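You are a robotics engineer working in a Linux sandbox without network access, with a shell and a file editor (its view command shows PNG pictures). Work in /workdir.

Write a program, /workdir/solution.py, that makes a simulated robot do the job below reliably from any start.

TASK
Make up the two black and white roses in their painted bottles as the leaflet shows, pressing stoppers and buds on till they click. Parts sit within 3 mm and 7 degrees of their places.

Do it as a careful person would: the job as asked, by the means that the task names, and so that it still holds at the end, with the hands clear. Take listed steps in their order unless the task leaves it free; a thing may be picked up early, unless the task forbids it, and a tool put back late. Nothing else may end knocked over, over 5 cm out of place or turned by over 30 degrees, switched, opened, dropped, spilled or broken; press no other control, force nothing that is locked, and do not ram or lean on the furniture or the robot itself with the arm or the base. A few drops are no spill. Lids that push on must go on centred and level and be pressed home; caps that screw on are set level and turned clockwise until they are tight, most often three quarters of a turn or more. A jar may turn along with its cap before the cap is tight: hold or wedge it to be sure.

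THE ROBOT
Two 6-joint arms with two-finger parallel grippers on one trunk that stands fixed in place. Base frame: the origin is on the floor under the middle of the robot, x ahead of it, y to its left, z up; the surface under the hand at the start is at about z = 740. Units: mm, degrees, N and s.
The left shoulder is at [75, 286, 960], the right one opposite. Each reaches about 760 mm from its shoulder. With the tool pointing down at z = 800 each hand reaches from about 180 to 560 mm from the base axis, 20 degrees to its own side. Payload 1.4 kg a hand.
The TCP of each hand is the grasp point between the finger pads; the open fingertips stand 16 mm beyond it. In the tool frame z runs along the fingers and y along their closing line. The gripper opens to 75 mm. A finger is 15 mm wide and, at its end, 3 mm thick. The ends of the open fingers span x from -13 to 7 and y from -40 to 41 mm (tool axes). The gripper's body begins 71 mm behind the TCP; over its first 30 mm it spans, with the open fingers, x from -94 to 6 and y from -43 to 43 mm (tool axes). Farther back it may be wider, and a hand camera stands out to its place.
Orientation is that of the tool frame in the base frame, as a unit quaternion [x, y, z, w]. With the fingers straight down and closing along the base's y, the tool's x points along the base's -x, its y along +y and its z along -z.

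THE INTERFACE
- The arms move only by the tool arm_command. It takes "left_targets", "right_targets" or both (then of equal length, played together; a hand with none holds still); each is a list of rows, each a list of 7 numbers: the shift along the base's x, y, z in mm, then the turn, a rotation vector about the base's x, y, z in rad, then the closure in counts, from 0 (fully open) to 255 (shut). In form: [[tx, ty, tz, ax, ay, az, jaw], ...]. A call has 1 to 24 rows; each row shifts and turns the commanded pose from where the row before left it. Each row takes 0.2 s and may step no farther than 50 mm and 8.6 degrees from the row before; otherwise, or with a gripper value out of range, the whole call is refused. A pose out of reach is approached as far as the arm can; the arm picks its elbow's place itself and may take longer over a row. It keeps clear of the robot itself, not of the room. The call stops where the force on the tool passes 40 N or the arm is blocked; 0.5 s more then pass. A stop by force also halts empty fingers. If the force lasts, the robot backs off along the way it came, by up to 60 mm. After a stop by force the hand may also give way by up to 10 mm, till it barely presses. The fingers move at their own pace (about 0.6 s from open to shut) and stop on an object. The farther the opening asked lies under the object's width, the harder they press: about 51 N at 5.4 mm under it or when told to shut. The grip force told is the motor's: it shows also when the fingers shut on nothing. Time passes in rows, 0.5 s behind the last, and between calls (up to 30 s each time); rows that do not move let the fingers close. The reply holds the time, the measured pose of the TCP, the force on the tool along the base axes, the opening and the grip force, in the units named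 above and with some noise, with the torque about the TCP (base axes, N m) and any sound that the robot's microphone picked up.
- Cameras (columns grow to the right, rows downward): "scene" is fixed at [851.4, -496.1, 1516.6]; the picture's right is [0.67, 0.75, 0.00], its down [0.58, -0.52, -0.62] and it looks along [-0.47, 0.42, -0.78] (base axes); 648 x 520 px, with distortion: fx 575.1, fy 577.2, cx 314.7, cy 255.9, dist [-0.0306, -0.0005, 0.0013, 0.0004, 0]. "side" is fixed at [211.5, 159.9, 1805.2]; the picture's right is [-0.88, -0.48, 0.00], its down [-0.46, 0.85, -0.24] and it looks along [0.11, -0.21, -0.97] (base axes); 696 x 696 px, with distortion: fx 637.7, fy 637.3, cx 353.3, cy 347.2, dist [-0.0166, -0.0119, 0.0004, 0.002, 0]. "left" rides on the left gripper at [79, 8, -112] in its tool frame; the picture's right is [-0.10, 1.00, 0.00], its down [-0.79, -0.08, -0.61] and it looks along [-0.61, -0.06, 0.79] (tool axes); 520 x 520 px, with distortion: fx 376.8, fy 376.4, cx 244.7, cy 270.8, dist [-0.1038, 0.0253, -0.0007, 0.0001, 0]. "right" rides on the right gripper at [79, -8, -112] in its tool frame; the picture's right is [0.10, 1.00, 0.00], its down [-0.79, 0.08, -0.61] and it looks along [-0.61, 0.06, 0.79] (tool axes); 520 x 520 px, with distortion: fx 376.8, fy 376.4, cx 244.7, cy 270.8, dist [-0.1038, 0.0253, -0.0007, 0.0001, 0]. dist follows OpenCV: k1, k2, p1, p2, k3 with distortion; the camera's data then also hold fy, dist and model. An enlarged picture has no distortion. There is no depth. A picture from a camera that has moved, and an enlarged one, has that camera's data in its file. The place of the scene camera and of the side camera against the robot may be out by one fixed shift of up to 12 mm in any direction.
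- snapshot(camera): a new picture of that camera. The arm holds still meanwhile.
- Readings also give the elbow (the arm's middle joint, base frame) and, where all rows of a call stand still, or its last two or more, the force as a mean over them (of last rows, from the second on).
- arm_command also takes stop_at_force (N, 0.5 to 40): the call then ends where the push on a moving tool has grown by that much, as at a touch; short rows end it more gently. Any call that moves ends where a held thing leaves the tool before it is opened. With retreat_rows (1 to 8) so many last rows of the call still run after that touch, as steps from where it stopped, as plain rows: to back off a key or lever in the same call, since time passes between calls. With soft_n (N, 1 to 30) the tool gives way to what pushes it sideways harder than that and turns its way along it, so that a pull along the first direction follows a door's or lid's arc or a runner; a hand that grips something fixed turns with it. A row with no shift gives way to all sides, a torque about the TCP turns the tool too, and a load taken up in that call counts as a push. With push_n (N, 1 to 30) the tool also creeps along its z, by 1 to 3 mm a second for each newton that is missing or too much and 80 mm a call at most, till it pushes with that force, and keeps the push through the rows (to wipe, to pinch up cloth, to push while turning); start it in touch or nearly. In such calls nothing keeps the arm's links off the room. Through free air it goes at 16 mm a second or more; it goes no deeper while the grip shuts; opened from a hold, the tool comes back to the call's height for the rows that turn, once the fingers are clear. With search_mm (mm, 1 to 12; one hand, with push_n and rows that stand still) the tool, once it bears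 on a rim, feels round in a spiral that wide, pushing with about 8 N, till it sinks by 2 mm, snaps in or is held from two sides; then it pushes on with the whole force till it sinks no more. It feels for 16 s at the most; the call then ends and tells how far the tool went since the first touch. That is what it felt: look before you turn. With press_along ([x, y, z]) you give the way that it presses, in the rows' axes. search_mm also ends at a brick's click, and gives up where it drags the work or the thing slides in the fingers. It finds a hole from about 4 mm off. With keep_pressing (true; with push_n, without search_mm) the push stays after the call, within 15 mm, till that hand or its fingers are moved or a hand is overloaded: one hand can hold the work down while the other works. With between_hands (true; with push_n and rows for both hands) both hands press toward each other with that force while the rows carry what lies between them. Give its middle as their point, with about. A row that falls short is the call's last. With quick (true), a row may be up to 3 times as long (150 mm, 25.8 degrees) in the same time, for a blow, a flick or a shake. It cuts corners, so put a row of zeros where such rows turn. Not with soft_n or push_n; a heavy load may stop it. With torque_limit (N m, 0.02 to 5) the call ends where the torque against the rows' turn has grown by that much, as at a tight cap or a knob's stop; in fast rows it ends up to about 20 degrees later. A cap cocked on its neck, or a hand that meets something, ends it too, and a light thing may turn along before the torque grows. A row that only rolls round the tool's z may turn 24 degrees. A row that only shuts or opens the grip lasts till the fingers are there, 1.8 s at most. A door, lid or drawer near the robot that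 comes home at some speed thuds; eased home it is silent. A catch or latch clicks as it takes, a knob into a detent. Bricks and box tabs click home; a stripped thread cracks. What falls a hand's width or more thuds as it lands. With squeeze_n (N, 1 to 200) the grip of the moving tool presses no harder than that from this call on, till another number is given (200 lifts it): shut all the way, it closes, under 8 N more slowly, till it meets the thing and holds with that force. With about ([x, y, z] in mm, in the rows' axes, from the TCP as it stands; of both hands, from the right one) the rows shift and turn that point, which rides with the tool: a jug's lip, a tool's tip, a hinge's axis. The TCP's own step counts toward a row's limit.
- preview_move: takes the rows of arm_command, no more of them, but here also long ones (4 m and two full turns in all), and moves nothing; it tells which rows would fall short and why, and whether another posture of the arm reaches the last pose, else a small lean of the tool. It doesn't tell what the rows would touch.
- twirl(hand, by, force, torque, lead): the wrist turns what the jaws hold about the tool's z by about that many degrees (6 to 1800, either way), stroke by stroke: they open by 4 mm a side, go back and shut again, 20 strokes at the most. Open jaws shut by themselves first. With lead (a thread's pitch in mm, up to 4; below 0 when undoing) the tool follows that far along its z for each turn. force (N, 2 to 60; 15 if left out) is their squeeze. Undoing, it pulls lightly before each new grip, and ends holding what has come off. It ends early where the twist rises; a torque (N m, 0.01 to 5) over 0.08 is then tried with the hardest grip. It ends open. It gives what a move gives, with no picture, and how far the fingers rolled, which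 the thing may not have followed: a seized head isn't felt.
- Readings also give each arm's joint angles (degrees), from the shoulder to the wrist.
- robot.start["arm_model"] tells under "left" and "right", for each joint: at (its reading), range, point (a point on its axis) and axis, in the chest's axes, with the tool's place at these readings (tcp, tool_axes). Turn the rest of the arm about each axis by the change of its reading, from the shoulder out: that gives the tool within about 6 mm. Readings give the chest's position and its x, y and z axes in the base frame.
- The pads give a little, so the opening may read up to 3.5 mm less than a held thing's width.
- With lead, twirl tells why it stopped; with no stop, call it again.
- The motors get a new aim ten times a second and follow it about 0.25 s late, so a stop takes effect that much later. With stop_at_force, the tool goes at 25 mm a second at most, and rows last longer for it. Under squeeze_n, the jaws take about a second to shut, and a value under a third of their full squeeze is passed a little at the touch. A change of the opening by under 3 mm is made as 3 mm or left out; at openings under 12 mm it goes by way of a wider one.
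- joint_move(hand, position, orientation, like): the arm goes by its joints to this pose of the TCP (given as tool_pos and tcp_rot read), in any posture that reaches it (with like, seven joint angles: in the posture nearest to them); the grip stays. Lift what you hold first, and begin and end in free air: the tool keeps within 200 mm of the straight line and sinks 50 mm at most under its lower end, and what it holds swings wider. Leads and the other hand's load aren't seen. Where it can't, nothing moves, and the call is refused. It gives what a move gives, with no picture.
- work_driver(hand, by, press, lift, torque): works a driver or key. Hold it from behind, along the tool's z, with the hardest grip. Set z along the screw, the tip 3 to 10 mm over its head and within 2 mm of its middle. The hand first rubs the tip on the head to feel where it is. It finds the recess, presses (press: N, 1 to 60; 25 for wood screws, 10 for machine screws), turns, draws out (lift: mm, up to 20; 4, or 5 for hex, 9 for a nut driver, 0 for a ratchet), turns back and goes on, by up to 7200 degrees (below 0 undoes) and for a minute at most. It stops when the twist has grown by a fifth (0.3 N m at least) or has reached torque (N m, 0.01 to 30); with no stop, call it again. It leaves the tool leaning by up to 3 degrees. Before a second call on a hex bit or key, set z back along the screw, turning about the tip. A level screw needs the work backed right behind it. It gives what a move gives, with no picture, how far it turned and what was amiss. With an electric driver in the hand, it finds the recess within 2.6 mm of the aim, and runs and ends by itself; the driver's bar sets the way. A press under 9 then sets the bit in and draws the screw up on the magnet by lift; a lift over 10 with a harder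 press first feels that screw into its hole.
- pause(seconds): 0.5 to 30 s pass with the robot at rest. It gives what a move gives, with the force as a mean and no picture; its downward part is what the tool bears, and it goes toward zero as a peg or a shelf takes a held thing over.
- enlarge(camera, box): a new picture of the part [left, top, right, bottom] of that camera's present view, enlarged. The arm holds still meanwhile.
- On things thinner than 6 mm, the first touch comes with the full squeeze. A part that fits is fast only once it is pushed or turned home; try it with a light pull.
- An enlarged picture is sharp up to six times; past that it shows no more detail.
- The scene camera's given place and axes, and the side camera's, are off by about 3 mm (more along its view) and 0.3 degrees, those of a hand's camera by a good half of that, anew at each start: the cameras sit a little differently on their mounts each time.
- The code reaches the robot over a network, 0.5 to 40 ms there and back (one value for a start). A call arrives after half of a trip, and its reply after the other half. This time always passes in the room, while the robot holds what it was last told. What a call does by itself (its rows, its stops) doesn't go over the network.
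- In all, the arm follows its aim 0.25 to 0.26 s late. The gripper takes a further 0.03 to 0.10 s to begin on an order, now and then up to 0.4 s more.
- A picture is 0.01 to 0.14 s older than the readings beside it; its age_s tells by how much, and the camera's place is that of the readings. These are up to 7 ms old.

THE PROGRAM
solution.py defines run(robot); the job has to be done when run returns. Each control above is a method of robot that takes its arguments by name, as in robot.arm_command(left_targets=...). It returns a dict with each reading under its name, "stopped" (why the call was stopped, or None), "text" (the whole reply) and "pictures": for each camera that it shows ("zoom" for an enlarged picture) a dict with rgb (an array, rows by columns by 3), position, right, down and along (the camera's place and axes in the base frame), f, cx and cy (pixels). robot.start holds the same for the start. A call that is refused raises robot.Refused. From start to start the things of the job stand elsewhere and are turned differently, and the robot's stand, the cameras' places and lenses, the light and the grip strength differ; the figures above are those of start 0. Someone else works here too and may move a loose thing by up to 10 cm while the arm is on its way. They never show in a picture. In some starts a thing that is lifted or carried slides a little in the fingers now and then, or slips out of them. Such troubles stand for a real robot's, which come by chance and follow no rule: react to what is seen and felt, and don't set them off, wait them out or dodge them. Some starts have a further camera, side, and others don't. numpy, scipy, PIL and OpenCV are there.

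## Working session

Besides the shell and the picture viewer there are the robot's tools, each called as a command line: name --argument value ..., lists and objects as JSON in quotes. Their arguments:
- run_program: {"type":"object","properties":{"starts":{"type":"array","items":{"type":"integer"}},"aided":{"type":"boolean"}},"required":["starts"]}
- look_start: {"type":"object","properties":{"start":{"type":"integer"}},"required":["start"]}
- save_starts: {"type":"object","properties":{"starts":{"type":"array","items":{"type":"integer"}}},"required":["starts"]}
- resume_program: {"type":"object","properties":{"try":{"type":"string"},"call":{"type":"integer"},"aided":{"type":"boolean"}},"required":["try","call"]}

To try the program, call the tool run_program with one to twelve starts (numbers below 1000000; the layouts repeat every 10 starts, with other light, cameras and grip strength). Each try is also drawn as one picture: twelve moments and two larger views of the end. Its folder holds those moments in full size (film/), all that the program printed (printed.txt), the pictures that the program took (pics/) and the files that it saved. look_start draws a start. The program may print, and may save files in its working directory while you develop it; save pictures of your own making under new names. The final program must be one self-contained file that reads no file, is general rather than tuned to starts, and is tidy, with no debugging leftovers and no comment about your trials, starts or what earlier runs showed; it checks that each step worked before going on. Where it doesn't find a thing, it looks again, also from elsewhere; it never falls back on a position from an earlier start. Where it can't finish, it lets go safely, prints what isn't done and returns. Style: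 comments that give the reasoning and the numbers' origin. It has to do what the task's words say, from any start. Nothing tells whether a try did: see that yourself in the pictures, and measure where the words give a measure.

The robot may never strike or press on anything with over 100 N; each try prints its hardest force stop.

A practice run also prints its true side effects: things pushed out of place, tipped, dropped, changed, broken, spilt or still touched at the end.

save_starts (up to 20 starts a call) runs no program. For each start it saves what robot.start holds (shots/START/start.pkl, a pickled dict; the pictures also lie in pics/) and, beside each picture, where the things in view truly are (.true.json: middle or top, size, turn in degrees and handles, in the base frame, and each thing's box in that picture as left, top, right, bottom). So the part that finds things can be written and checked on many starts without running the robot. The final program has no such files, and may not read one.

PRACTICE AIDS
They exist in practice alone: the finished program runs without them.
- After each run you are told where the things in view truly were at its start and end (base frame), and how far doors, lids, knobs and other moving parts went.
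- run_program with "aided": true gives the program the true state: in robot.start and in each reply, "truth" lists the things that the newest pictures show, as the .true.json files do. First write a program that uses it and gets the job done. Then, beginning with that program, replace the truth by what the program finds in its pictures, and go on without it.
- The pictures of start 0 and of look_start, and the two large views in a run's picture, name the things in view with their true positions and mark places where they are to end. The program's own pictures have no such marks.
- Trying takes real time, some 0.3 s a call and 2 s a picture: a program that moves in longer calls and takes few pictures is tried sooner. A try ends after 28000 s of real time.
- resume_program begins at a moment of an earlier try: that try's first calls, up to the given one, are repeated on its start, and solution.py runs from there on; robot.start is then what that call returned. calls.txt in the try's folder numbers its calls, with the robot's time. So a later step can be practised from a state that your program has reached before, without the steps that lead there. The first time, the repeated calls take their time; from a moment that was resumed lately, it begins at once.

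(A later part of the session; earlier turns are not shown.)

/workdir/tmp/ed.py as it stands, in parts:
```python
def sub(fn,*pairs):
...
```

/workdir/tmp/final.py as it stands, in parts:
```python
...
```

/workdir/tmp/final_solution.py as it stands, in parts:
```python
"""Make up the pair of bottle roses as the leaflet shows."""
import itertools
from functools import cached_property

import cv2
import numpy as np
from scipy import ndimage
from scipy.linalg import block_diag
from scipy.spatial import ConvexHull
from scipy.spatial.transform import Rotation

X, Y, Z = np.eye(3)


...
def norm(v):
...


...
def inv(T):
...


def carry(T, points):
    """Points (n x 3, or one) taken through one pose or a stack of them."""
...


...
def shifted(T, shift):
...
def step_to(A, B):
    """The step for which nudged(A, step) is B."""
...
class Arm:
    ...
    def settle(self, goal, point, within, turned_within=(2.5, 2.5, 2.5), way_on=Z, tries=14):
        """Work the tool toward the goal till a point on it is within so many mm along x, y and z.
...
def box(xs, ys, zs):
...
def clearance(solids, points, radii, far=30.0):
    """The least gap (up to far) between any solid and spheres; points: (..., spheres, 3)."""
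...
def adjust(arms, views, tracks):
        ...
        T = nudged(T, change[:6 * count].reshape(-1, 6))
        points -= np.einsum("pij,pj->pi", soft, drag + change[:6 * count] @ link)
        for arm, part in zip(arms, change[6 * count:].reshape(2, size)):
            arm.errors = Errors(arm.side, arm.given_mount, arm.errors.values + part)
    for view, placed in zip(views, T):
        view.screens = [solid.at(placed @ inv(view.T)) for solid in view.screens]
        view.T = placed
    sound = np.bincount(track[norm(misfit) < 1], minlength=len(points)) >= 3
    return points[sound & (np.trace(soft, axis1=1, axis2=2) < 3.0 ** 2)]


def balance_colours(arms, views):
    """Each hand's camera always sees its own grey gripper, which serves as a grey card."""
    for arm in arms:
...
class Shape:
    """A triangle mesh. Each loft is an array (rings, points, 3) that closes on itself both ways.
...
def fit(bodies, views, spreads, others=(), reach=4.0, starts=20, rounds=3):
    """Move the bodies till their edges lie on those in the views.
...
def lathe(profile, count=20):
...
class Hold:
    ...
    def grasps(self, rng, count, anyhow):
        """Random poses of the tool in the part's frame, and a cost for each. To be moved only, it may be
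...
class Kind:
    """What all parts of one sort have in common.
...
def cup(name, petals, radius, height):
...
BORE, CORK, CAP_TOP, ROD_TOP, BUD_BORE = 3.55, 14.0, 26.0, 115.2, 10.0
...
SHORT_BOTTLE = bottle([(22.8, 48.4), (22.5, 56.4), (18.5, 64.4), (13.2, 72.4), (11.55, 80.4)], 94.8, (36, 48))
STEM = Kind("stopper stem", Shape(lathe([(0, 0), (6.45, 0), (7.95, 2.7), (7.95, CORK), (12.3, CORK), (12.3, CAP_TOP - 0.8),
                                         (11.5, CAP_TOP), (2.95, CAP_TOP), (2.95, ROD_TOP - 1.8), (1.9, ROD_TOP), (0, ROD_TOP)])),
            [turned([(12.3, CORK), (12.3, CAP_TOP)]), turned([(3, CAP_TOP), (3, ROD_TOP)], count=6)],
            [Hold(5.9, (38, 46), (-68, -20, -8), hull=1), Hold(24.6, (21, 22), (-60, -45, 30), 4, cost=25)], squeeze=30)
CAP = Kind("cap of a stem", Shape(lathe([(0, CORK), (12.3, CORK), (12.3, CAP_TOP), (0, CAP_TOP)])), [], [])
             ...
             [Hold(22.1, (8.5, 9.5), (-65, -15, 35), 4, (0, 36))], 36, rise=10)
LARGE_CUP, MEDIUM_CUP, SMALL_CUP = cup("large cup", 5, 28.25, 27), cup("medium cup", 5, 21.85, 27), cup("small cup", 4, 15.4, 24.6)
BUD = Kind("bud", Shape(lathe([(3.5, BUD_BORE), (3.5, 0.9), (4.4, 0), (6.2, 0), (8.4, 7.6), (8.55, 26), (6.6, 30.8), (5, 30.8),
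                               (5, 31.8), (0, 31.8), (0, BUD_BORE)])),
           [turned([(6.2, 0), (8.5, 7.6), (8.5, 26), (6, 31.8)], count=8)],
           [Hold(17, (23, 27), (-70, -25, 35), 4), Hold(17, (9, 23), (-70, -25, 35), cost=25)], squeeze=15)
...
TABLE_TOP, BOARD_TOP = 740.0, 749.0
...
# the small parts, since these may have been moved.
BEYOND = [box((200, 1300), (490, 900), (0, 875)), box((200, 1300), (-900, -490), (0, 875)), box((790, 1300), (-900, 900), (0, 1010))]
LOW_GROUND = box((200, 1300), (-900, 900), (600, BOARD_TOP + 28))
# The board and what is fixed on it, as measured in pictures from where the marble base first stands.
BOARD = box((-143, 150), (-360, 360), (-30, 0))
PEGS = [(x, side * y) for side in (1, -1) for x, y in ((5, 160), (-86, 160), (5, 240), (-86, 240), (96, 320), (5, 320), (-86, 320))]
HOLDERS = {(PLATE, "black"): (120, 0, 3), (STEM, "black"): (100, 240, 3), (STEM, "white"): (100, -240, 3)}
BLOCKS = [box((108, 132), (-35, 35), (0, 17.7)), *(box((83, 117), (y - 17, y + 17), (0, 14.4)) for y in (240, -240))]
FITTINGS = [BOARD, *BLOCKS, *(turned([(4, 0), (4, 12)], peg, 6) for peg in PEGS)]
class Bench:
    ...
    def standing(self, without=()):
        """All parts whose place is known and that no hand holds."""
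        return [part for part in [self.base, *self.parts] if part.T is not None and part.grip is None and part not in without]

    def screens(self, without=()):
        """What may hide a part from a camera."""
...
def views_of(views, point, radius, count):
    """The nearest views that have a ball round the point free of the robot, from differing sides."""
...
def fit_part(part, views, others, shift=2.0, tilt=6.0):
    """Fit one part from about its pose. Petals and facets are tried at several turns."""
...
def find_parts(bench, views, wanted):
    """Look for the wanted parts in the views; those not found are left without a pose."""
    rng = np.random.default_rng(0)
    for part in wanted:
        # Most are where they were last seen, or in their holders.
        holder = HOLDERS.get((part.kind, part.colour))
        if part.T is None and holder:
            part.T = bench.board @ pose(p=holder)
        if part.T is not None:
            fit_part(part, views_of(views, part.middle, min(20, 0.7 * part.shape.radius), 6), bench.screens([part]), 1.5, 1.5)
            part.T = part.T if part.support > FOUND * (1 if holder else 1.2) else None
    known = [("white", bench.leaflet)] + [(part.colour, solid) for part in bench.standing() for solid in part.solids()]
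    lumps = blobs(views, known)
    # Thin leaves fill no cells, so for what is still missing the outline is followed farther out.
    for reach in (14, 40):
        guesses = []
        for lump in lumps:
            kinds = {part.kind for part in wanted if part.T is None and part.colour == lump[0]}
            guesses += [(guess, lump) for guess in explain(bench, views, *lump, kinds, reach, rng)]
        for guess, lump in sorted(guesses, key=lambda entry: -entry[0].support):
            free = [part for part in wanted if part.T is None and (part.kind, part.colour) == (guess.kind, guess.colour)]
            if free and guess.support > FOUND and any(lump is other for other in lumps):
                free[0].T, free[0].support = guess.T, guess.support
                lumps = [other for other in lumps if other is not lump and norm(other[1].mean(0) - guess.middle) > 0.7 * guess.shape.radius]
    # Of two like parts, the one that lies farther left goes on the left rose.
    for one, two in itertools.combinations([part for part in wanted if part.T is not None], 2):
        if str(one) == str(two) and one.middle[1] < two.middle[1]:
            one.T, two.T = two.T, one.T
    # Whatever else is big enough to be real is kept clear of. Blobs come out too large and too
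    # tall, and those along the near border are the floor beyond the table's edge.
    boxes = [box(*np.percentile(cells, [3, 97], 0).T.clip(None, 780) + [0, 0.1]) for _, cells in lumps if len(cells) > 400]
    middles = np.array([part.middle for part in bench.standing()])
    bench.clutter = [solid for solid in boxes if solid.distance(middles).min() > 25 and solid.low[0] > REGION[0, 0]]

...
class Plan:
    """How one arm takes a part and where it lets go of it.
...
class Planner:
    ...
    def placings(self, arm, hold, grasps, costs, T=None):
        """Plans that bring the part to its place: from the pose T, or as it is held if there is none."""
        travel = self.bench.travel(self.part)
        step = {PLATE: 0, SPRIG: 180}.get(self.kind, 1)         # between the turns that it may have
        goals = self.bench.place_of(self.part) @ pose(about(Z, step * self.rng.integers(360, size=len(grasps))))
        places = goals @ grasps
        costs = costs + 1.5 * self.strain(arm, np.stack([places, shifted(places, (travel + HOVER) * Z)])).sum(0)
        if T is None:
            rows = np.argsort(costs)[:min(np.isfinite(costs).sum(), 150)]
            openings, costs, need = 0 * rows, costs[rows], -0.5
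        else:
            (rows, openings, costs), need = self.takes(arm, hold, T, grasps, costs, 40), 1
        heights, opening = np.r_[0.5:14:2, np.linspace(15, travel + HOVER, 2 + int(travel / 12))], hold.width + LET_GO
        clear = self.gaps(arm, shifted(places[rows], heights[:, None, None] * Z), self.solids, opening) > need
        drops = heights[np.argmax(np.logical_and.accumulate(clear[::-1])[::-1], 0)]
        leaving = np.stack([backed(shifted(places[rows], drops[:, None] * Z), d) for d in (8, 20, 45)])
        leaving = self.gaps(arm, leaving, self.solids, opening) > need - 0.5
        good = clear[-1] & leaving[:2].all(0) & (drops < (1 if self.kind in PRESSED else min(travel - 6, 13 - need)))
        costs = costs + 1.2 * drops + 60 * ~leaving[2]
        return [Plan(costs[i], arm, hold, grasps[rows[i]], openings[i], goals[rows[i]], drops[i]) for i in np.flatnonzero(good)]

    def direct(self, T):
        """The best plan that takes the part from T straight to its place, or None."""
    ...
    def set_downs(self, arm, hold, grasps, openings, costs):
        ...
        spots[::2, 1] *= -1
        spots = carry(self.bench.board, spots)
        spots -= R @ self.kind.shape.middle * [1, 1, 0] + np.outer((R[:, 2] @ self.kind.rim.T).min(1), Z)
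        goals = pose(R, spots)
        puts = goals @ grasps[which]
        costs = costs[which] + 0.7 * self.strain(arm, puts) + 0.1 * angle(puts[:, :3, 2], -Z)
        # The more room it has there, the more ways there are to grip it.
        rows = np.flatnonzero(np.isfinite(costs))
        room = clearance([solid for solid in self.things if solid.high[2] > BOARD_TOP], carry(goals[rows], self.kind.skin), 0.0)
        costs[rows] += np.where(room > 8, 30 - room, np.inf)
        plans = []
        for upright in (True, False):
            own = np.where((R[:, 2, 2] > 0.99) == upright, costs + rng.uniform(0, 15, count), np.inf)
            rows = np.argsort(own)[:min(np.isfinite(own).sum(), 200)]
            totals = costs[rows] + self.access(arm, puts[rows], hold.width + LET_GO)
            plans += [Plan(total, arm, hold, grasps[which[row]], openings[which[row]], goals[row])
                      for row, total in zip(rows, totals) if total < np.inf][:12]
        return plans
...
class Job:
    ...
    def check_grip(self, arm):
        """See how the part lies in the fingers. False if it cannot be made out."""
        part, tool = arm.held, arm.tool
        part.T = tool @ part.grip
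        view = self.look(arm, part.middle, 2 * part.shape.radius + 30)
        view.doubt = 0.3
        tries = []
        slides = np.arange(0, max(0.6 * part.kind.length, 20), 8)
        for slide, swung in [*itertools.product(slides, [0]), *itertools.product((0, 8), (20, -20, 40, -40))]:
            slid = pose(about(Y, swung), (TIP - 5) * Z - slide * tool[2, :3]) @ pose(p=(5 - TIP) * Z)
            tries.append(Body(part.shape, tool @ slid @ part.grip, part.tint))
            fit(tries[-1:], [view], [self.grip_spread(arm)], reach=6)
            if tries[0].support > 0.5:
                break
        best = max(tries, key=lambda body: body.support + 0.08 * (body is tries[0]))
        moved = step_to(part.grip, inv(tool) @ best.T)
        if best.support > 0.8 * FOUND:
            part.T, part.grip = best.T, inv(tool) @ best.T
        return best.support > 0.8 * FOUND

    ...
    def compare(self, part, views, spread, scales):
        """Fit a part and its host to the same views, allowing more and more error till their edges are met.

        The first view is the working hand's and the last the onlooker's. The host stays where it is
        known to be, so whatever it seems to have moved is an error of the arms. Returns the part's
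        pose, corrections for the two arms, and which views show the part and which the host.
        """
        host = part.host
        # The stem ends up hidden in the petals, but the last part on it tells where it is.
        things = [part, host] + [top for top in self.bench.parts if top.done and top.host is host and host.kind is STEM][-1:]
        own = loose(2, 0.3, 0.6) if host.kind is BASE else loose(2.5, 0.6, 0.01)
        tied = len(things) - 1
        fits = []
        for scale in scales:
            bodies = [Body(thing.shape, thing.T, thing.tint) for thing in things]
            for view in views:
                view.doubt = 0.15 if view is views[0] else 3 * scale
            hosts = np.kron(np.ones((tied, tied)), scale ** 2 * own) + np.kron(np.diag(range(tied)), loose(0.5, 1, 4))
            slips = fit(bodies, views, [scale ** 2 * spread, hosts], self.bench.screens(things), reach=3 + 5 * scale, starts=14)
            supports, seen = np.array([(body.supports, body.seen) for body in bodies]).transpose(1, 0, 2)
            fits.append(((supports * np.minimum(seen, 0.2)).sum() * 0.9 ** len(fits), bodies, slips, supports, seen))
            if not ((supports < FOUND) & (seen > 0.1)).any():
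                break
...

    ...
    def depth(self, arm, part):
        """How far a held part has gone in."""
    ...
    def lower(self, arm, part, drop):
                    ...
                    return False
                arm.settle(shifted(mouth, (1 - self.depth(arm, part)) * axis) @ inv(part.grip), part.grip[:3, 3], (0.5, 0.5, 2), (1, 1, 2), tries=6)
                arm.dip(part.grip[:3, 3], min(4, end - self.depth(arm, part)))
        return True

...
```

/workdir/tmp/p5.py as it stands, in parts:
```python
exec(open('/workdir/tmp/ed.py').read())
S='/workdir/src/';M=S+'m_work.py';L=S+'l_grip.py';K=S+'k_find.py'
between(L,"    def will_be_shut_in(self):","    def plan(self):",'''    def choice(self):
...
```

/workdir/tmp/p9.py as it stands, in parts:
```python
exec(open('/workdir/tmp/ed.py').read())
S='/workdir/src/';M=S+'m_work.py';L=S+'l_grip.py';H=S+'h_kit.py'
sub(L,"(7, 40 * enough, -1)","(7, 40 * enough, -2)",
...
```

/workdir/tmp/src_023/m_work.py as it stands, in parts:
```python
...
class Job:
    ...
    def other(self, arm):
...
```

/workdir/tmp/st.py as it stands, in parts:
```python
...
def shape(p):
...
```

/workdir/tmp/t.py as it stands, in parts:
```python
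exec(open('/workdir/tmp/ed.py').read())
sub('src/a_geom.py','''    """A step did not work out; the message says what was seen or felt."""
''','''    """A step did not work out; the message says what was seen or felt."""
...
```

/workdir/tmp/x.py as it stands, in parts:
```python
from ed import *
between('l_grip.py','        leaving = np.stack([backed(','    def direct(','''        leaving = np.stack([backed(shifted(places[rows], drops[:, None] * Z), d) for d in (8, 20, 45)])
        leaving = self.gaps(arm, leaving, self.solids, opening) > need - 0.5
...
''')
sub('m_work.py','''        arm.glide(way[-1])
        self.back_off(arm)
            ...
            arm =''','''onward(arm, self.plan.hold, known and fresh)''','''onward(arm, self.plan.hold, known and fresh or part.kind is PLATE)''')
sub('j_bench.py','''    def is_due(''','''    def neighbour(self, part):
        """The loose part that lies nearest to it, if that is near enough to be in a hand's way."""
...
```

```bash
cd /workdir; cat tmp/ed.py; cat tmp/spy.py | head -80; cat tmp/e11.py; cat tmp/lg.sh
```

```text
def sub(fn,*pairs):
    s=open(fn).read()
    for a,b in zip(pairs[::2],pairs[1::2]):
        assert a in s,(fn,a)
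        s=s.replace(a,b)
    open(fn,'w').write(s)
def between(fn,a,b,new):
    s=open(fn).read();i=s.index(a);j=s.index(b,i+1) if b else len(s)
    open(fn,'w').write(s[:i]+new+s[j:])


import pickle,time
class Spy:
    def __init__(s,robot):
        s.r=robot;s.start=robot.start;s.Refused=robot.Refused;s.calls=0;s.truth={};s.log=[];s.clock=0
        s.note(robot.start)
    def note(s,rep):
        for t in rep.get('truth') or []: s.truth[(t['name'],tuple(t.get('centre',())))]=t
        s.latest=rep.get('truth') or getattr(s,'latest',[]);s.clock=rep.get('clock',s.clock)
    def __getattr__(s,n):
        f=getattr(s.r,n)
        def g(**k):
            rep=f(**k);s.calls+=1;s.note(rep);s.log.append((n,k,{a:b for a,b in rep.items() if a!='pictures'}));return rep
        return g
def vd(v): return dict(rgb=v.rgb,K=v.K,T=v.T,arm=v.arm.name,q=v.q,screens=[s.corners for s in v.screens])
def dump(arms,views,name,**kw):
    pickle.dump(dict(start={k:v for k,v in arms[0].robot.start.items()},views=[vd(v) for v in views],**kw),open(name,'wb'))
import io,os,sys,traceback,copy
NOTES=[];SPY=[None];SHOTS=[0]
def overlay(view,bodies,others):
    im=(255*(view.rgb/255.)**.7).astype(np.uint8).copy()
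    for b,c in zip(bodies,((255,0,0),(0,255,255),(255,255,0))):
        if b is None or b.T is None: continue
        P,_=b.outline(view,[o for o in others if o is not b and o is not None and o.T is not None],260)
        for x,y in view.project(P+getattr(view,'slips',{}).get(id(b.shape),0))[0]: cv2.circle(im,(int(x*16),int(y*16)),10,c,-1,16,4)
    return im
TR=[0]
def note(tag,*things,**kw):
    if tag=='slip':
        things[1].__dict__.setdefault('slips',{})[id(things[0].shape)]=things[2];return
    if tag=='survey':
        vs=kw.pop('views');P=kw.pop('points',None)
        if SPY[0]:
            job=JOB[0];dump(job.arms,vs,'survey.pkl' if P is not None else 'survey%d.pkl'%SPY[0].calls,errs=[a.errors.values for a in job.arms],P=P,truth=list(SPY[0].truth.values()))
    if tag=='lump' and SPY[0]: return
    if tag=='attempt' and SPY[0]: checkpoint(JOB[0])
    if tag=='TROUBLE':
        TR[0]+=1
        if TR[0]>globals().get('MAXT',99): open('log.txt','a').write('%d TROUBLE %s\n'%(SPY[0].calls,kw));raise KeyboardInterrupt('too many troubles')
    bodies=kw.pop('bodies',None)
    views=[v for v in things if isinstance(v,View)];parts=[p for p in things if isinstance(p,Part)]
    s=SPY[0];line='%4d %6.1f %s %s '%(s.calls if s else 0,s.clock if s else 0,tag,' '.join(map(str,parts)))
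    for k,v in kw.items():
        line+='%s=%s '%(k,v if isinstance(v,(str,bool,np.bool_)) or v is None else str(np.round(np.asarray(v,float),2 if k in('support','seen') else 1).tolist()).replace(' ',''))
    if views and s:
        os.makedirs('ov',exist_ok=True);SHOTS[0]+=1;line+='#%d'%SHOTS[0]
        b=bodies or parts[:1];rest=[p for p in JOB[0].bench.parts if p.done and p is not parts[0].host and all(p.shape is not c.shape for c in b)]
        ims=[cv2.resize(overlay(v,b,b+rest),(520,520)) for v in views]
        cv2.imwrite('ov/%03d.jpg'%SHOTS[0],np.hstack(ims)[...,::-1])
        job=JOB[0]
        pickle.dump(dict(tag=tag,views=[vd(v) for v in views],part=job.bench.parts.index(parts[0]) if parts and parts[0] in job.bench.parts else None,
            T=[p.T for p in [job.bench.base]+job.bench.parts],tools=[a.tool for a in job.arms],bodies=[c.T for c in b],done=[p.done for p in job.bench.parts]),open('ov/%03d.pkl'%SHOTS[0],'wb'))
    if s: open('log.txt','a').write(line+'\n')
    else: print(line)
JOB=[None]
class Pk(pickle.Pickler):
    def persistent_id(s,o):
        if isinstance(o,Spy) or type(o).__name__=="Fake": return 'robot'
        if isinstance(o,type) and globals().get(o.__name__) is o: return 'G'+o.__name__
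        if isinstance(o,(Kind,Shape)):
            for n,v in globals().items():
                if v is o: return 'G'+n
                if isinstance(v,Kind) and v.shape is o: return 'S'+n
        if isinstance(o,View): return 'none'
class Up(pickle.Unpickler):
    def persistent_load(s,p): return SPY[0] if p=='robot' else None if p=='none' else globals()[p[1:]] if p[0]=='G' else globals()[p[1:]].shape
def checkpoint(job):
    os.makedirs('ck',exist_ok=True);Pk(open('ck/%d.pkl'%SPY[0].calls,'wb')).dump((job,SPY[0].calls))
def restore(path):
    job,calls=Up(open(path,'rb')).load();JOB[0]=job
    if SPY[0]: SPY[0].calls=calls
    return job
RESUME=None;MAXT=9
_run=run;_init=Job.__init__
def _new(self,robot):
    if RESUME: self.__dict__.update(restore(RESUME).__dict__)
    else: _init(self,robot)
    JOB[0]=self
Job.__init__=_new
def run(robot):
    robot=SPY[0]=Spy(robot)
    try:
        _run(robot)
        print('calls',robot.calls,'clock',robot.clock)
    except BaseException as e:
        print(type(e).__name__,e,[f.name+str(f.lineno) for f in traceback.extract_tb(e.__traceback__)],robot.calls)
        tb=e.__traceback__
        while tb.tb_next: tb=tb.tb_next
        open('locals.txt','w').write('\n'.join('%s=%s'%(k,str(v)[:300]) for k,v in tb.tb_frame.f_locals.items()))
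    pickle.dump(robot.log,open('calls.pkl','wb'))
#!/bin/bash
# lg.sh start from to : log lines by call number, shortened
d=$(ls -d /workdir/runs/*_start$1 | tail -1)
awk -v a=$2 -v b=$3 '$1>=a && $1<=b' $d/log.txt | grep -v -E "${4:- push }" | sed -E 's/^ *([0-9]+) +[0-9.]+ /\1 /; s/-0\.0([],])/0\1/g; s/\.0([], ])/\1/g; s/([[,=-])0\./\1./g; s/(black|white|green|pink|blue) //; s/support=/S/; s/seen=/V/; s/  / /g' | cut -c1-${5:-230}
```

```bash
cd /workdir/src && cat > ../tmp/edit_tidy.py <<'EOF'
from ed import *
sub('a_geom.py','''"""Make up the pair of bottle roses as the leaflet shows."""
''','''"""Make up the pair of bottle roses as the leaflet shows.

The leaflet's order: name plate into the marble base, pink bottle on the left and blue on the
right, a stopper stem pressed into each, then onto each stem a leaf sprig, a sleeve, a calyx and
three petal cups in alternating colours, and last the bud, pressed on.

The holes have less than a millimetre of play, while the arms are read several millimetres and
degrees wrong. So the arms are first calibrated on pictures of the bench, every part is found by
fitting its shape to edges, and it is lined up over its hole by both hands' cameras before it is
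lowered. A stopper or a bud counts as home when it is heard to click; each part is looked at in
its place before the next is begun. Job, at the end of this file, holds the steps.
"""
''')
sub('f_calib.py','''3.0 ** 2)]



def balance''','''3.0 ** 2)]


def balance''')
sub('h_kit.py','''STEM = Kind("stopper stem", Shape(lathe([(0, 0), (6.45, 0), (7.95, 2.7), (7.95, CORK), (12.3, CORK), (12.3, CAP_TOP - 0.8),
                                         (11.5, CAP_TOP), (2.95, CAP_TOP), (2.95, ROD_TOP - 1.8), (1.9, ROD_TOP), (0, ROD_TOP)])),
''','''STEM = Kind("stopper stem",
            Shape(lathe([(0, 0), (6.45, 0), (7.95, 2.7), (7.95, CORK), (12.3, CORK), (12.3, CAP_TOP - 0.8),
                         (11.5, CAP_TOP), (2.95, CAP_TOP), (2.95, ROD_TOP - 1.8), (1.9, ROD_TOP), (0, ROD_TOP)])),
''','''LARGE_CUP, MEDIUM_CUP, SMALL_CUP = cup("large cup", 5, 28.25, 27), cup("medium cup", 5, 21.85, 27), cup("small cup", 4, 15.4, 24.6)
BUD = Kind("bud", Shape(lathe([(3.5, BUD_BORE), (3.5, 0.9), (4.4, 0), (6.2, 0), (8.4, 7.6), (8.55, 26), (6.6, 30.8), (5, 30.8),
                               (5, 31.8), (0, 31.8), (0, BUD_BORE)])),
''','''LARGE_CUP = cup("large cup", 5, 28.25, 27)
MEDIUM_CUP = cup("medium cup", 5, 21.85, 27)
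SMALL_CUP = cup("small cup", 4, 15.4, 24.6)
BUD = Kind("bud", Shape(lathe([(3.5, BUD_BORE), (3.5, 0.9), (4.4, 0), (6.2, 0), (8.4, 7.6), (8.55, 26),
                               (6.6, 30.8), (5, 30.8), (5, 31.8), (0, 31.8), (0, BUD_BORE)])),
''')
sub('j_bench.py','''BEYOND = [box((200, 1300), (490, 900), (0, 875)), box((200, 1300), (-900, -490), (0, 875)), box((790, 1300), (-900, 900), (0, 1010))]
''','''BEYOND = [box((200, 1300), (490, 900), (0, 875)), box((200, 1300), (-900, -490), (0, 875)),
          box((790, 1300), (-900, 900), (0, 1010))]
''','''PEGS = [(x, side * y) for side in (1, -1) for x, y in ((5, 160), (-86, 160), (5, 240), (-86, 240), (96, 320), (5, 320), (-86, 320))]
''','''PEGS = [(x, side * y) for side in (1, -1)
        for x, y in ((5, 160), (-86, 160), (5, 240), (-86, 240), (96, 320), (5, 320), (-86, 320))]
''','''        return [part for part in [self.base, *self.parts] if part.T is not None and part.grip is None and part not in without]
''','''        return [part for part in [self.base, *self.parts]
                if part.T is not None and part.grip is None and part not in without]
''')
sub('k_find.py','''            fit_part(part, views_of(views, part.middle, min(20, 0.7 * part.shape.radius), 6), bench.screens([part]), 1.5, 1.5)
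''','''            near = views_of(views, part.middle, min(20, 0.7 * part.shape.radius), 6)
            fit_part(part, near, bench.screens([part]), 1.5, 1.5)
''','''                lumps = [other for other in lumps if other is not lump and norm(other[1].mean(0) - guess.middle) > 0.7 * guess.shape.radius]
''','''                lumps = [other for other in lumps
                         if other is not lump and norm(other[1].mean(0) - guess.middle) > 0.7 * guess.shape.radius]
''')
sub('l_grip.py','''        return [Plan(costs[i], arm, hold, grasps[rows[i]], openings[i], goals[rows[i]], drops[i]) for i in np.flatnonzero(good)]
''','''        return [Plan(costs[i], arm, hold, grasps[rows[i]], openings[i], goals[rows[i]], drops[i])
                for i in np.flatnonzero(good)]
''','''        room = clearance([solid for solid in self.things if solid.high[2] > BOARD_TOP], carry(goals[rows], self.kind.skin), 0.0)
''','''        raised = [solid for solid in self.things if solid.high[2] > BOARD_TOP]
        room = clearance(raised, carry(goals[rows], self.kind.skin), 0.0)
''')
sub('m_work.py','''            slips = fit(bodies, views, [scale ** 2 * spread, hosts], self.bench.screens(things), reach=3 + 5 * scale, starts=14)
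''','''            slips = fit(bodies, views, [scale ** 2 * spread, hosts], self.bench.screens(things),
                        reach=3 + 5 * scale, starts=14)
''','''                arm.settle(shifted(mouth, (1 - self.depth(arm, part)) * axis) @ inv(part.grip), part.grip[:3, 3], (0.5, 0.5, 2), (1, 1, 2), tries=6)
''','''                eased = shifted(mouth, (1 - self.depth(arm, part)) * axis) @ inv(part.grip)
                arm.settle(eased, part.grip[:3, 3], (0.5, 0.5, 2), (1, 1, 2), tries=6)
''','''        moved = step_to(part.grip, inv(tool) @ best.T)
''','''        moved = step_to(part.grip, inv(tool) @ best.T) #dev
''')
EOF
PYTHONPATH=../tmp python3 ../tmp/edit_tidy.py && cd .. && ./build.sh tmp/spy.py tmp/e11.py && python3 tmp/final.py && python3 tmp/lint.py tmp/final_solution.py; grep -n "self.grip\b\|self.force\|\.force\b\|arm.grip\b" tmp/final_solution.py
```

```text
2423 lines
unused local blue in shades
unused local names in mask
unused local tool in solids
unused local centre in turned
unused local count in turned
unused local gap in finger_solids
unused local side in finger_solids
unused local d in finger_solids
unused local thick in finger_solids
unused local gap in hand_spheres
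unused local x in hand_spheres
unused local spots in adjust
unused local q in adjust
unused local depth in nearby_edges
unused local count in lathe
unused local middle in slab
unused local start in __init__
unused local end in __init__
unused local without in standing
unused local middle in find_base
unused local foot in find_leaflet
unused local top in find_leaflet
unused local middles in find_parts
unused local openings in placings
unused local T in direct
unused local openings in set_downs
unused local points in watch
unused local frame in line_up
unused globals ['run']
unknown attrs ['Refused', 'arm_command', 'enlarge', 'equations', 'joint_move', 'snapshot', 'start']
unused attrs ['__str__']
long lines []
368:        self.grip = reply[self.name + "_finger_force"]
369:        self.force = np.array(reply[self.name + "_contact_force"], float)
1324:        self.grip = None            # its pose in the tool's frame while it is held
```

```bash
cd /workdir/src && sed -i 's|^        self.grip = reply\[self.name + "_finger_force"\]$|& #dev|; s|^        self.force = np.array(reply\[self.name + "_contact_force"\], float)$|& #dev|' c_move.py && cd .. && ./build.sh tmp/spy.py tmp/e11.py && python3 tmp/final.py && grep -n "#dev\|note" tmp/final_solution.py; rm -rf tmp/src_029; cp -r src tmp/src_029; df -h /workdir | tail -1; du -sh runs
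```

```text
2421 lines
/dev/vda        252G   21G   61G  26% /
20G	runs
```

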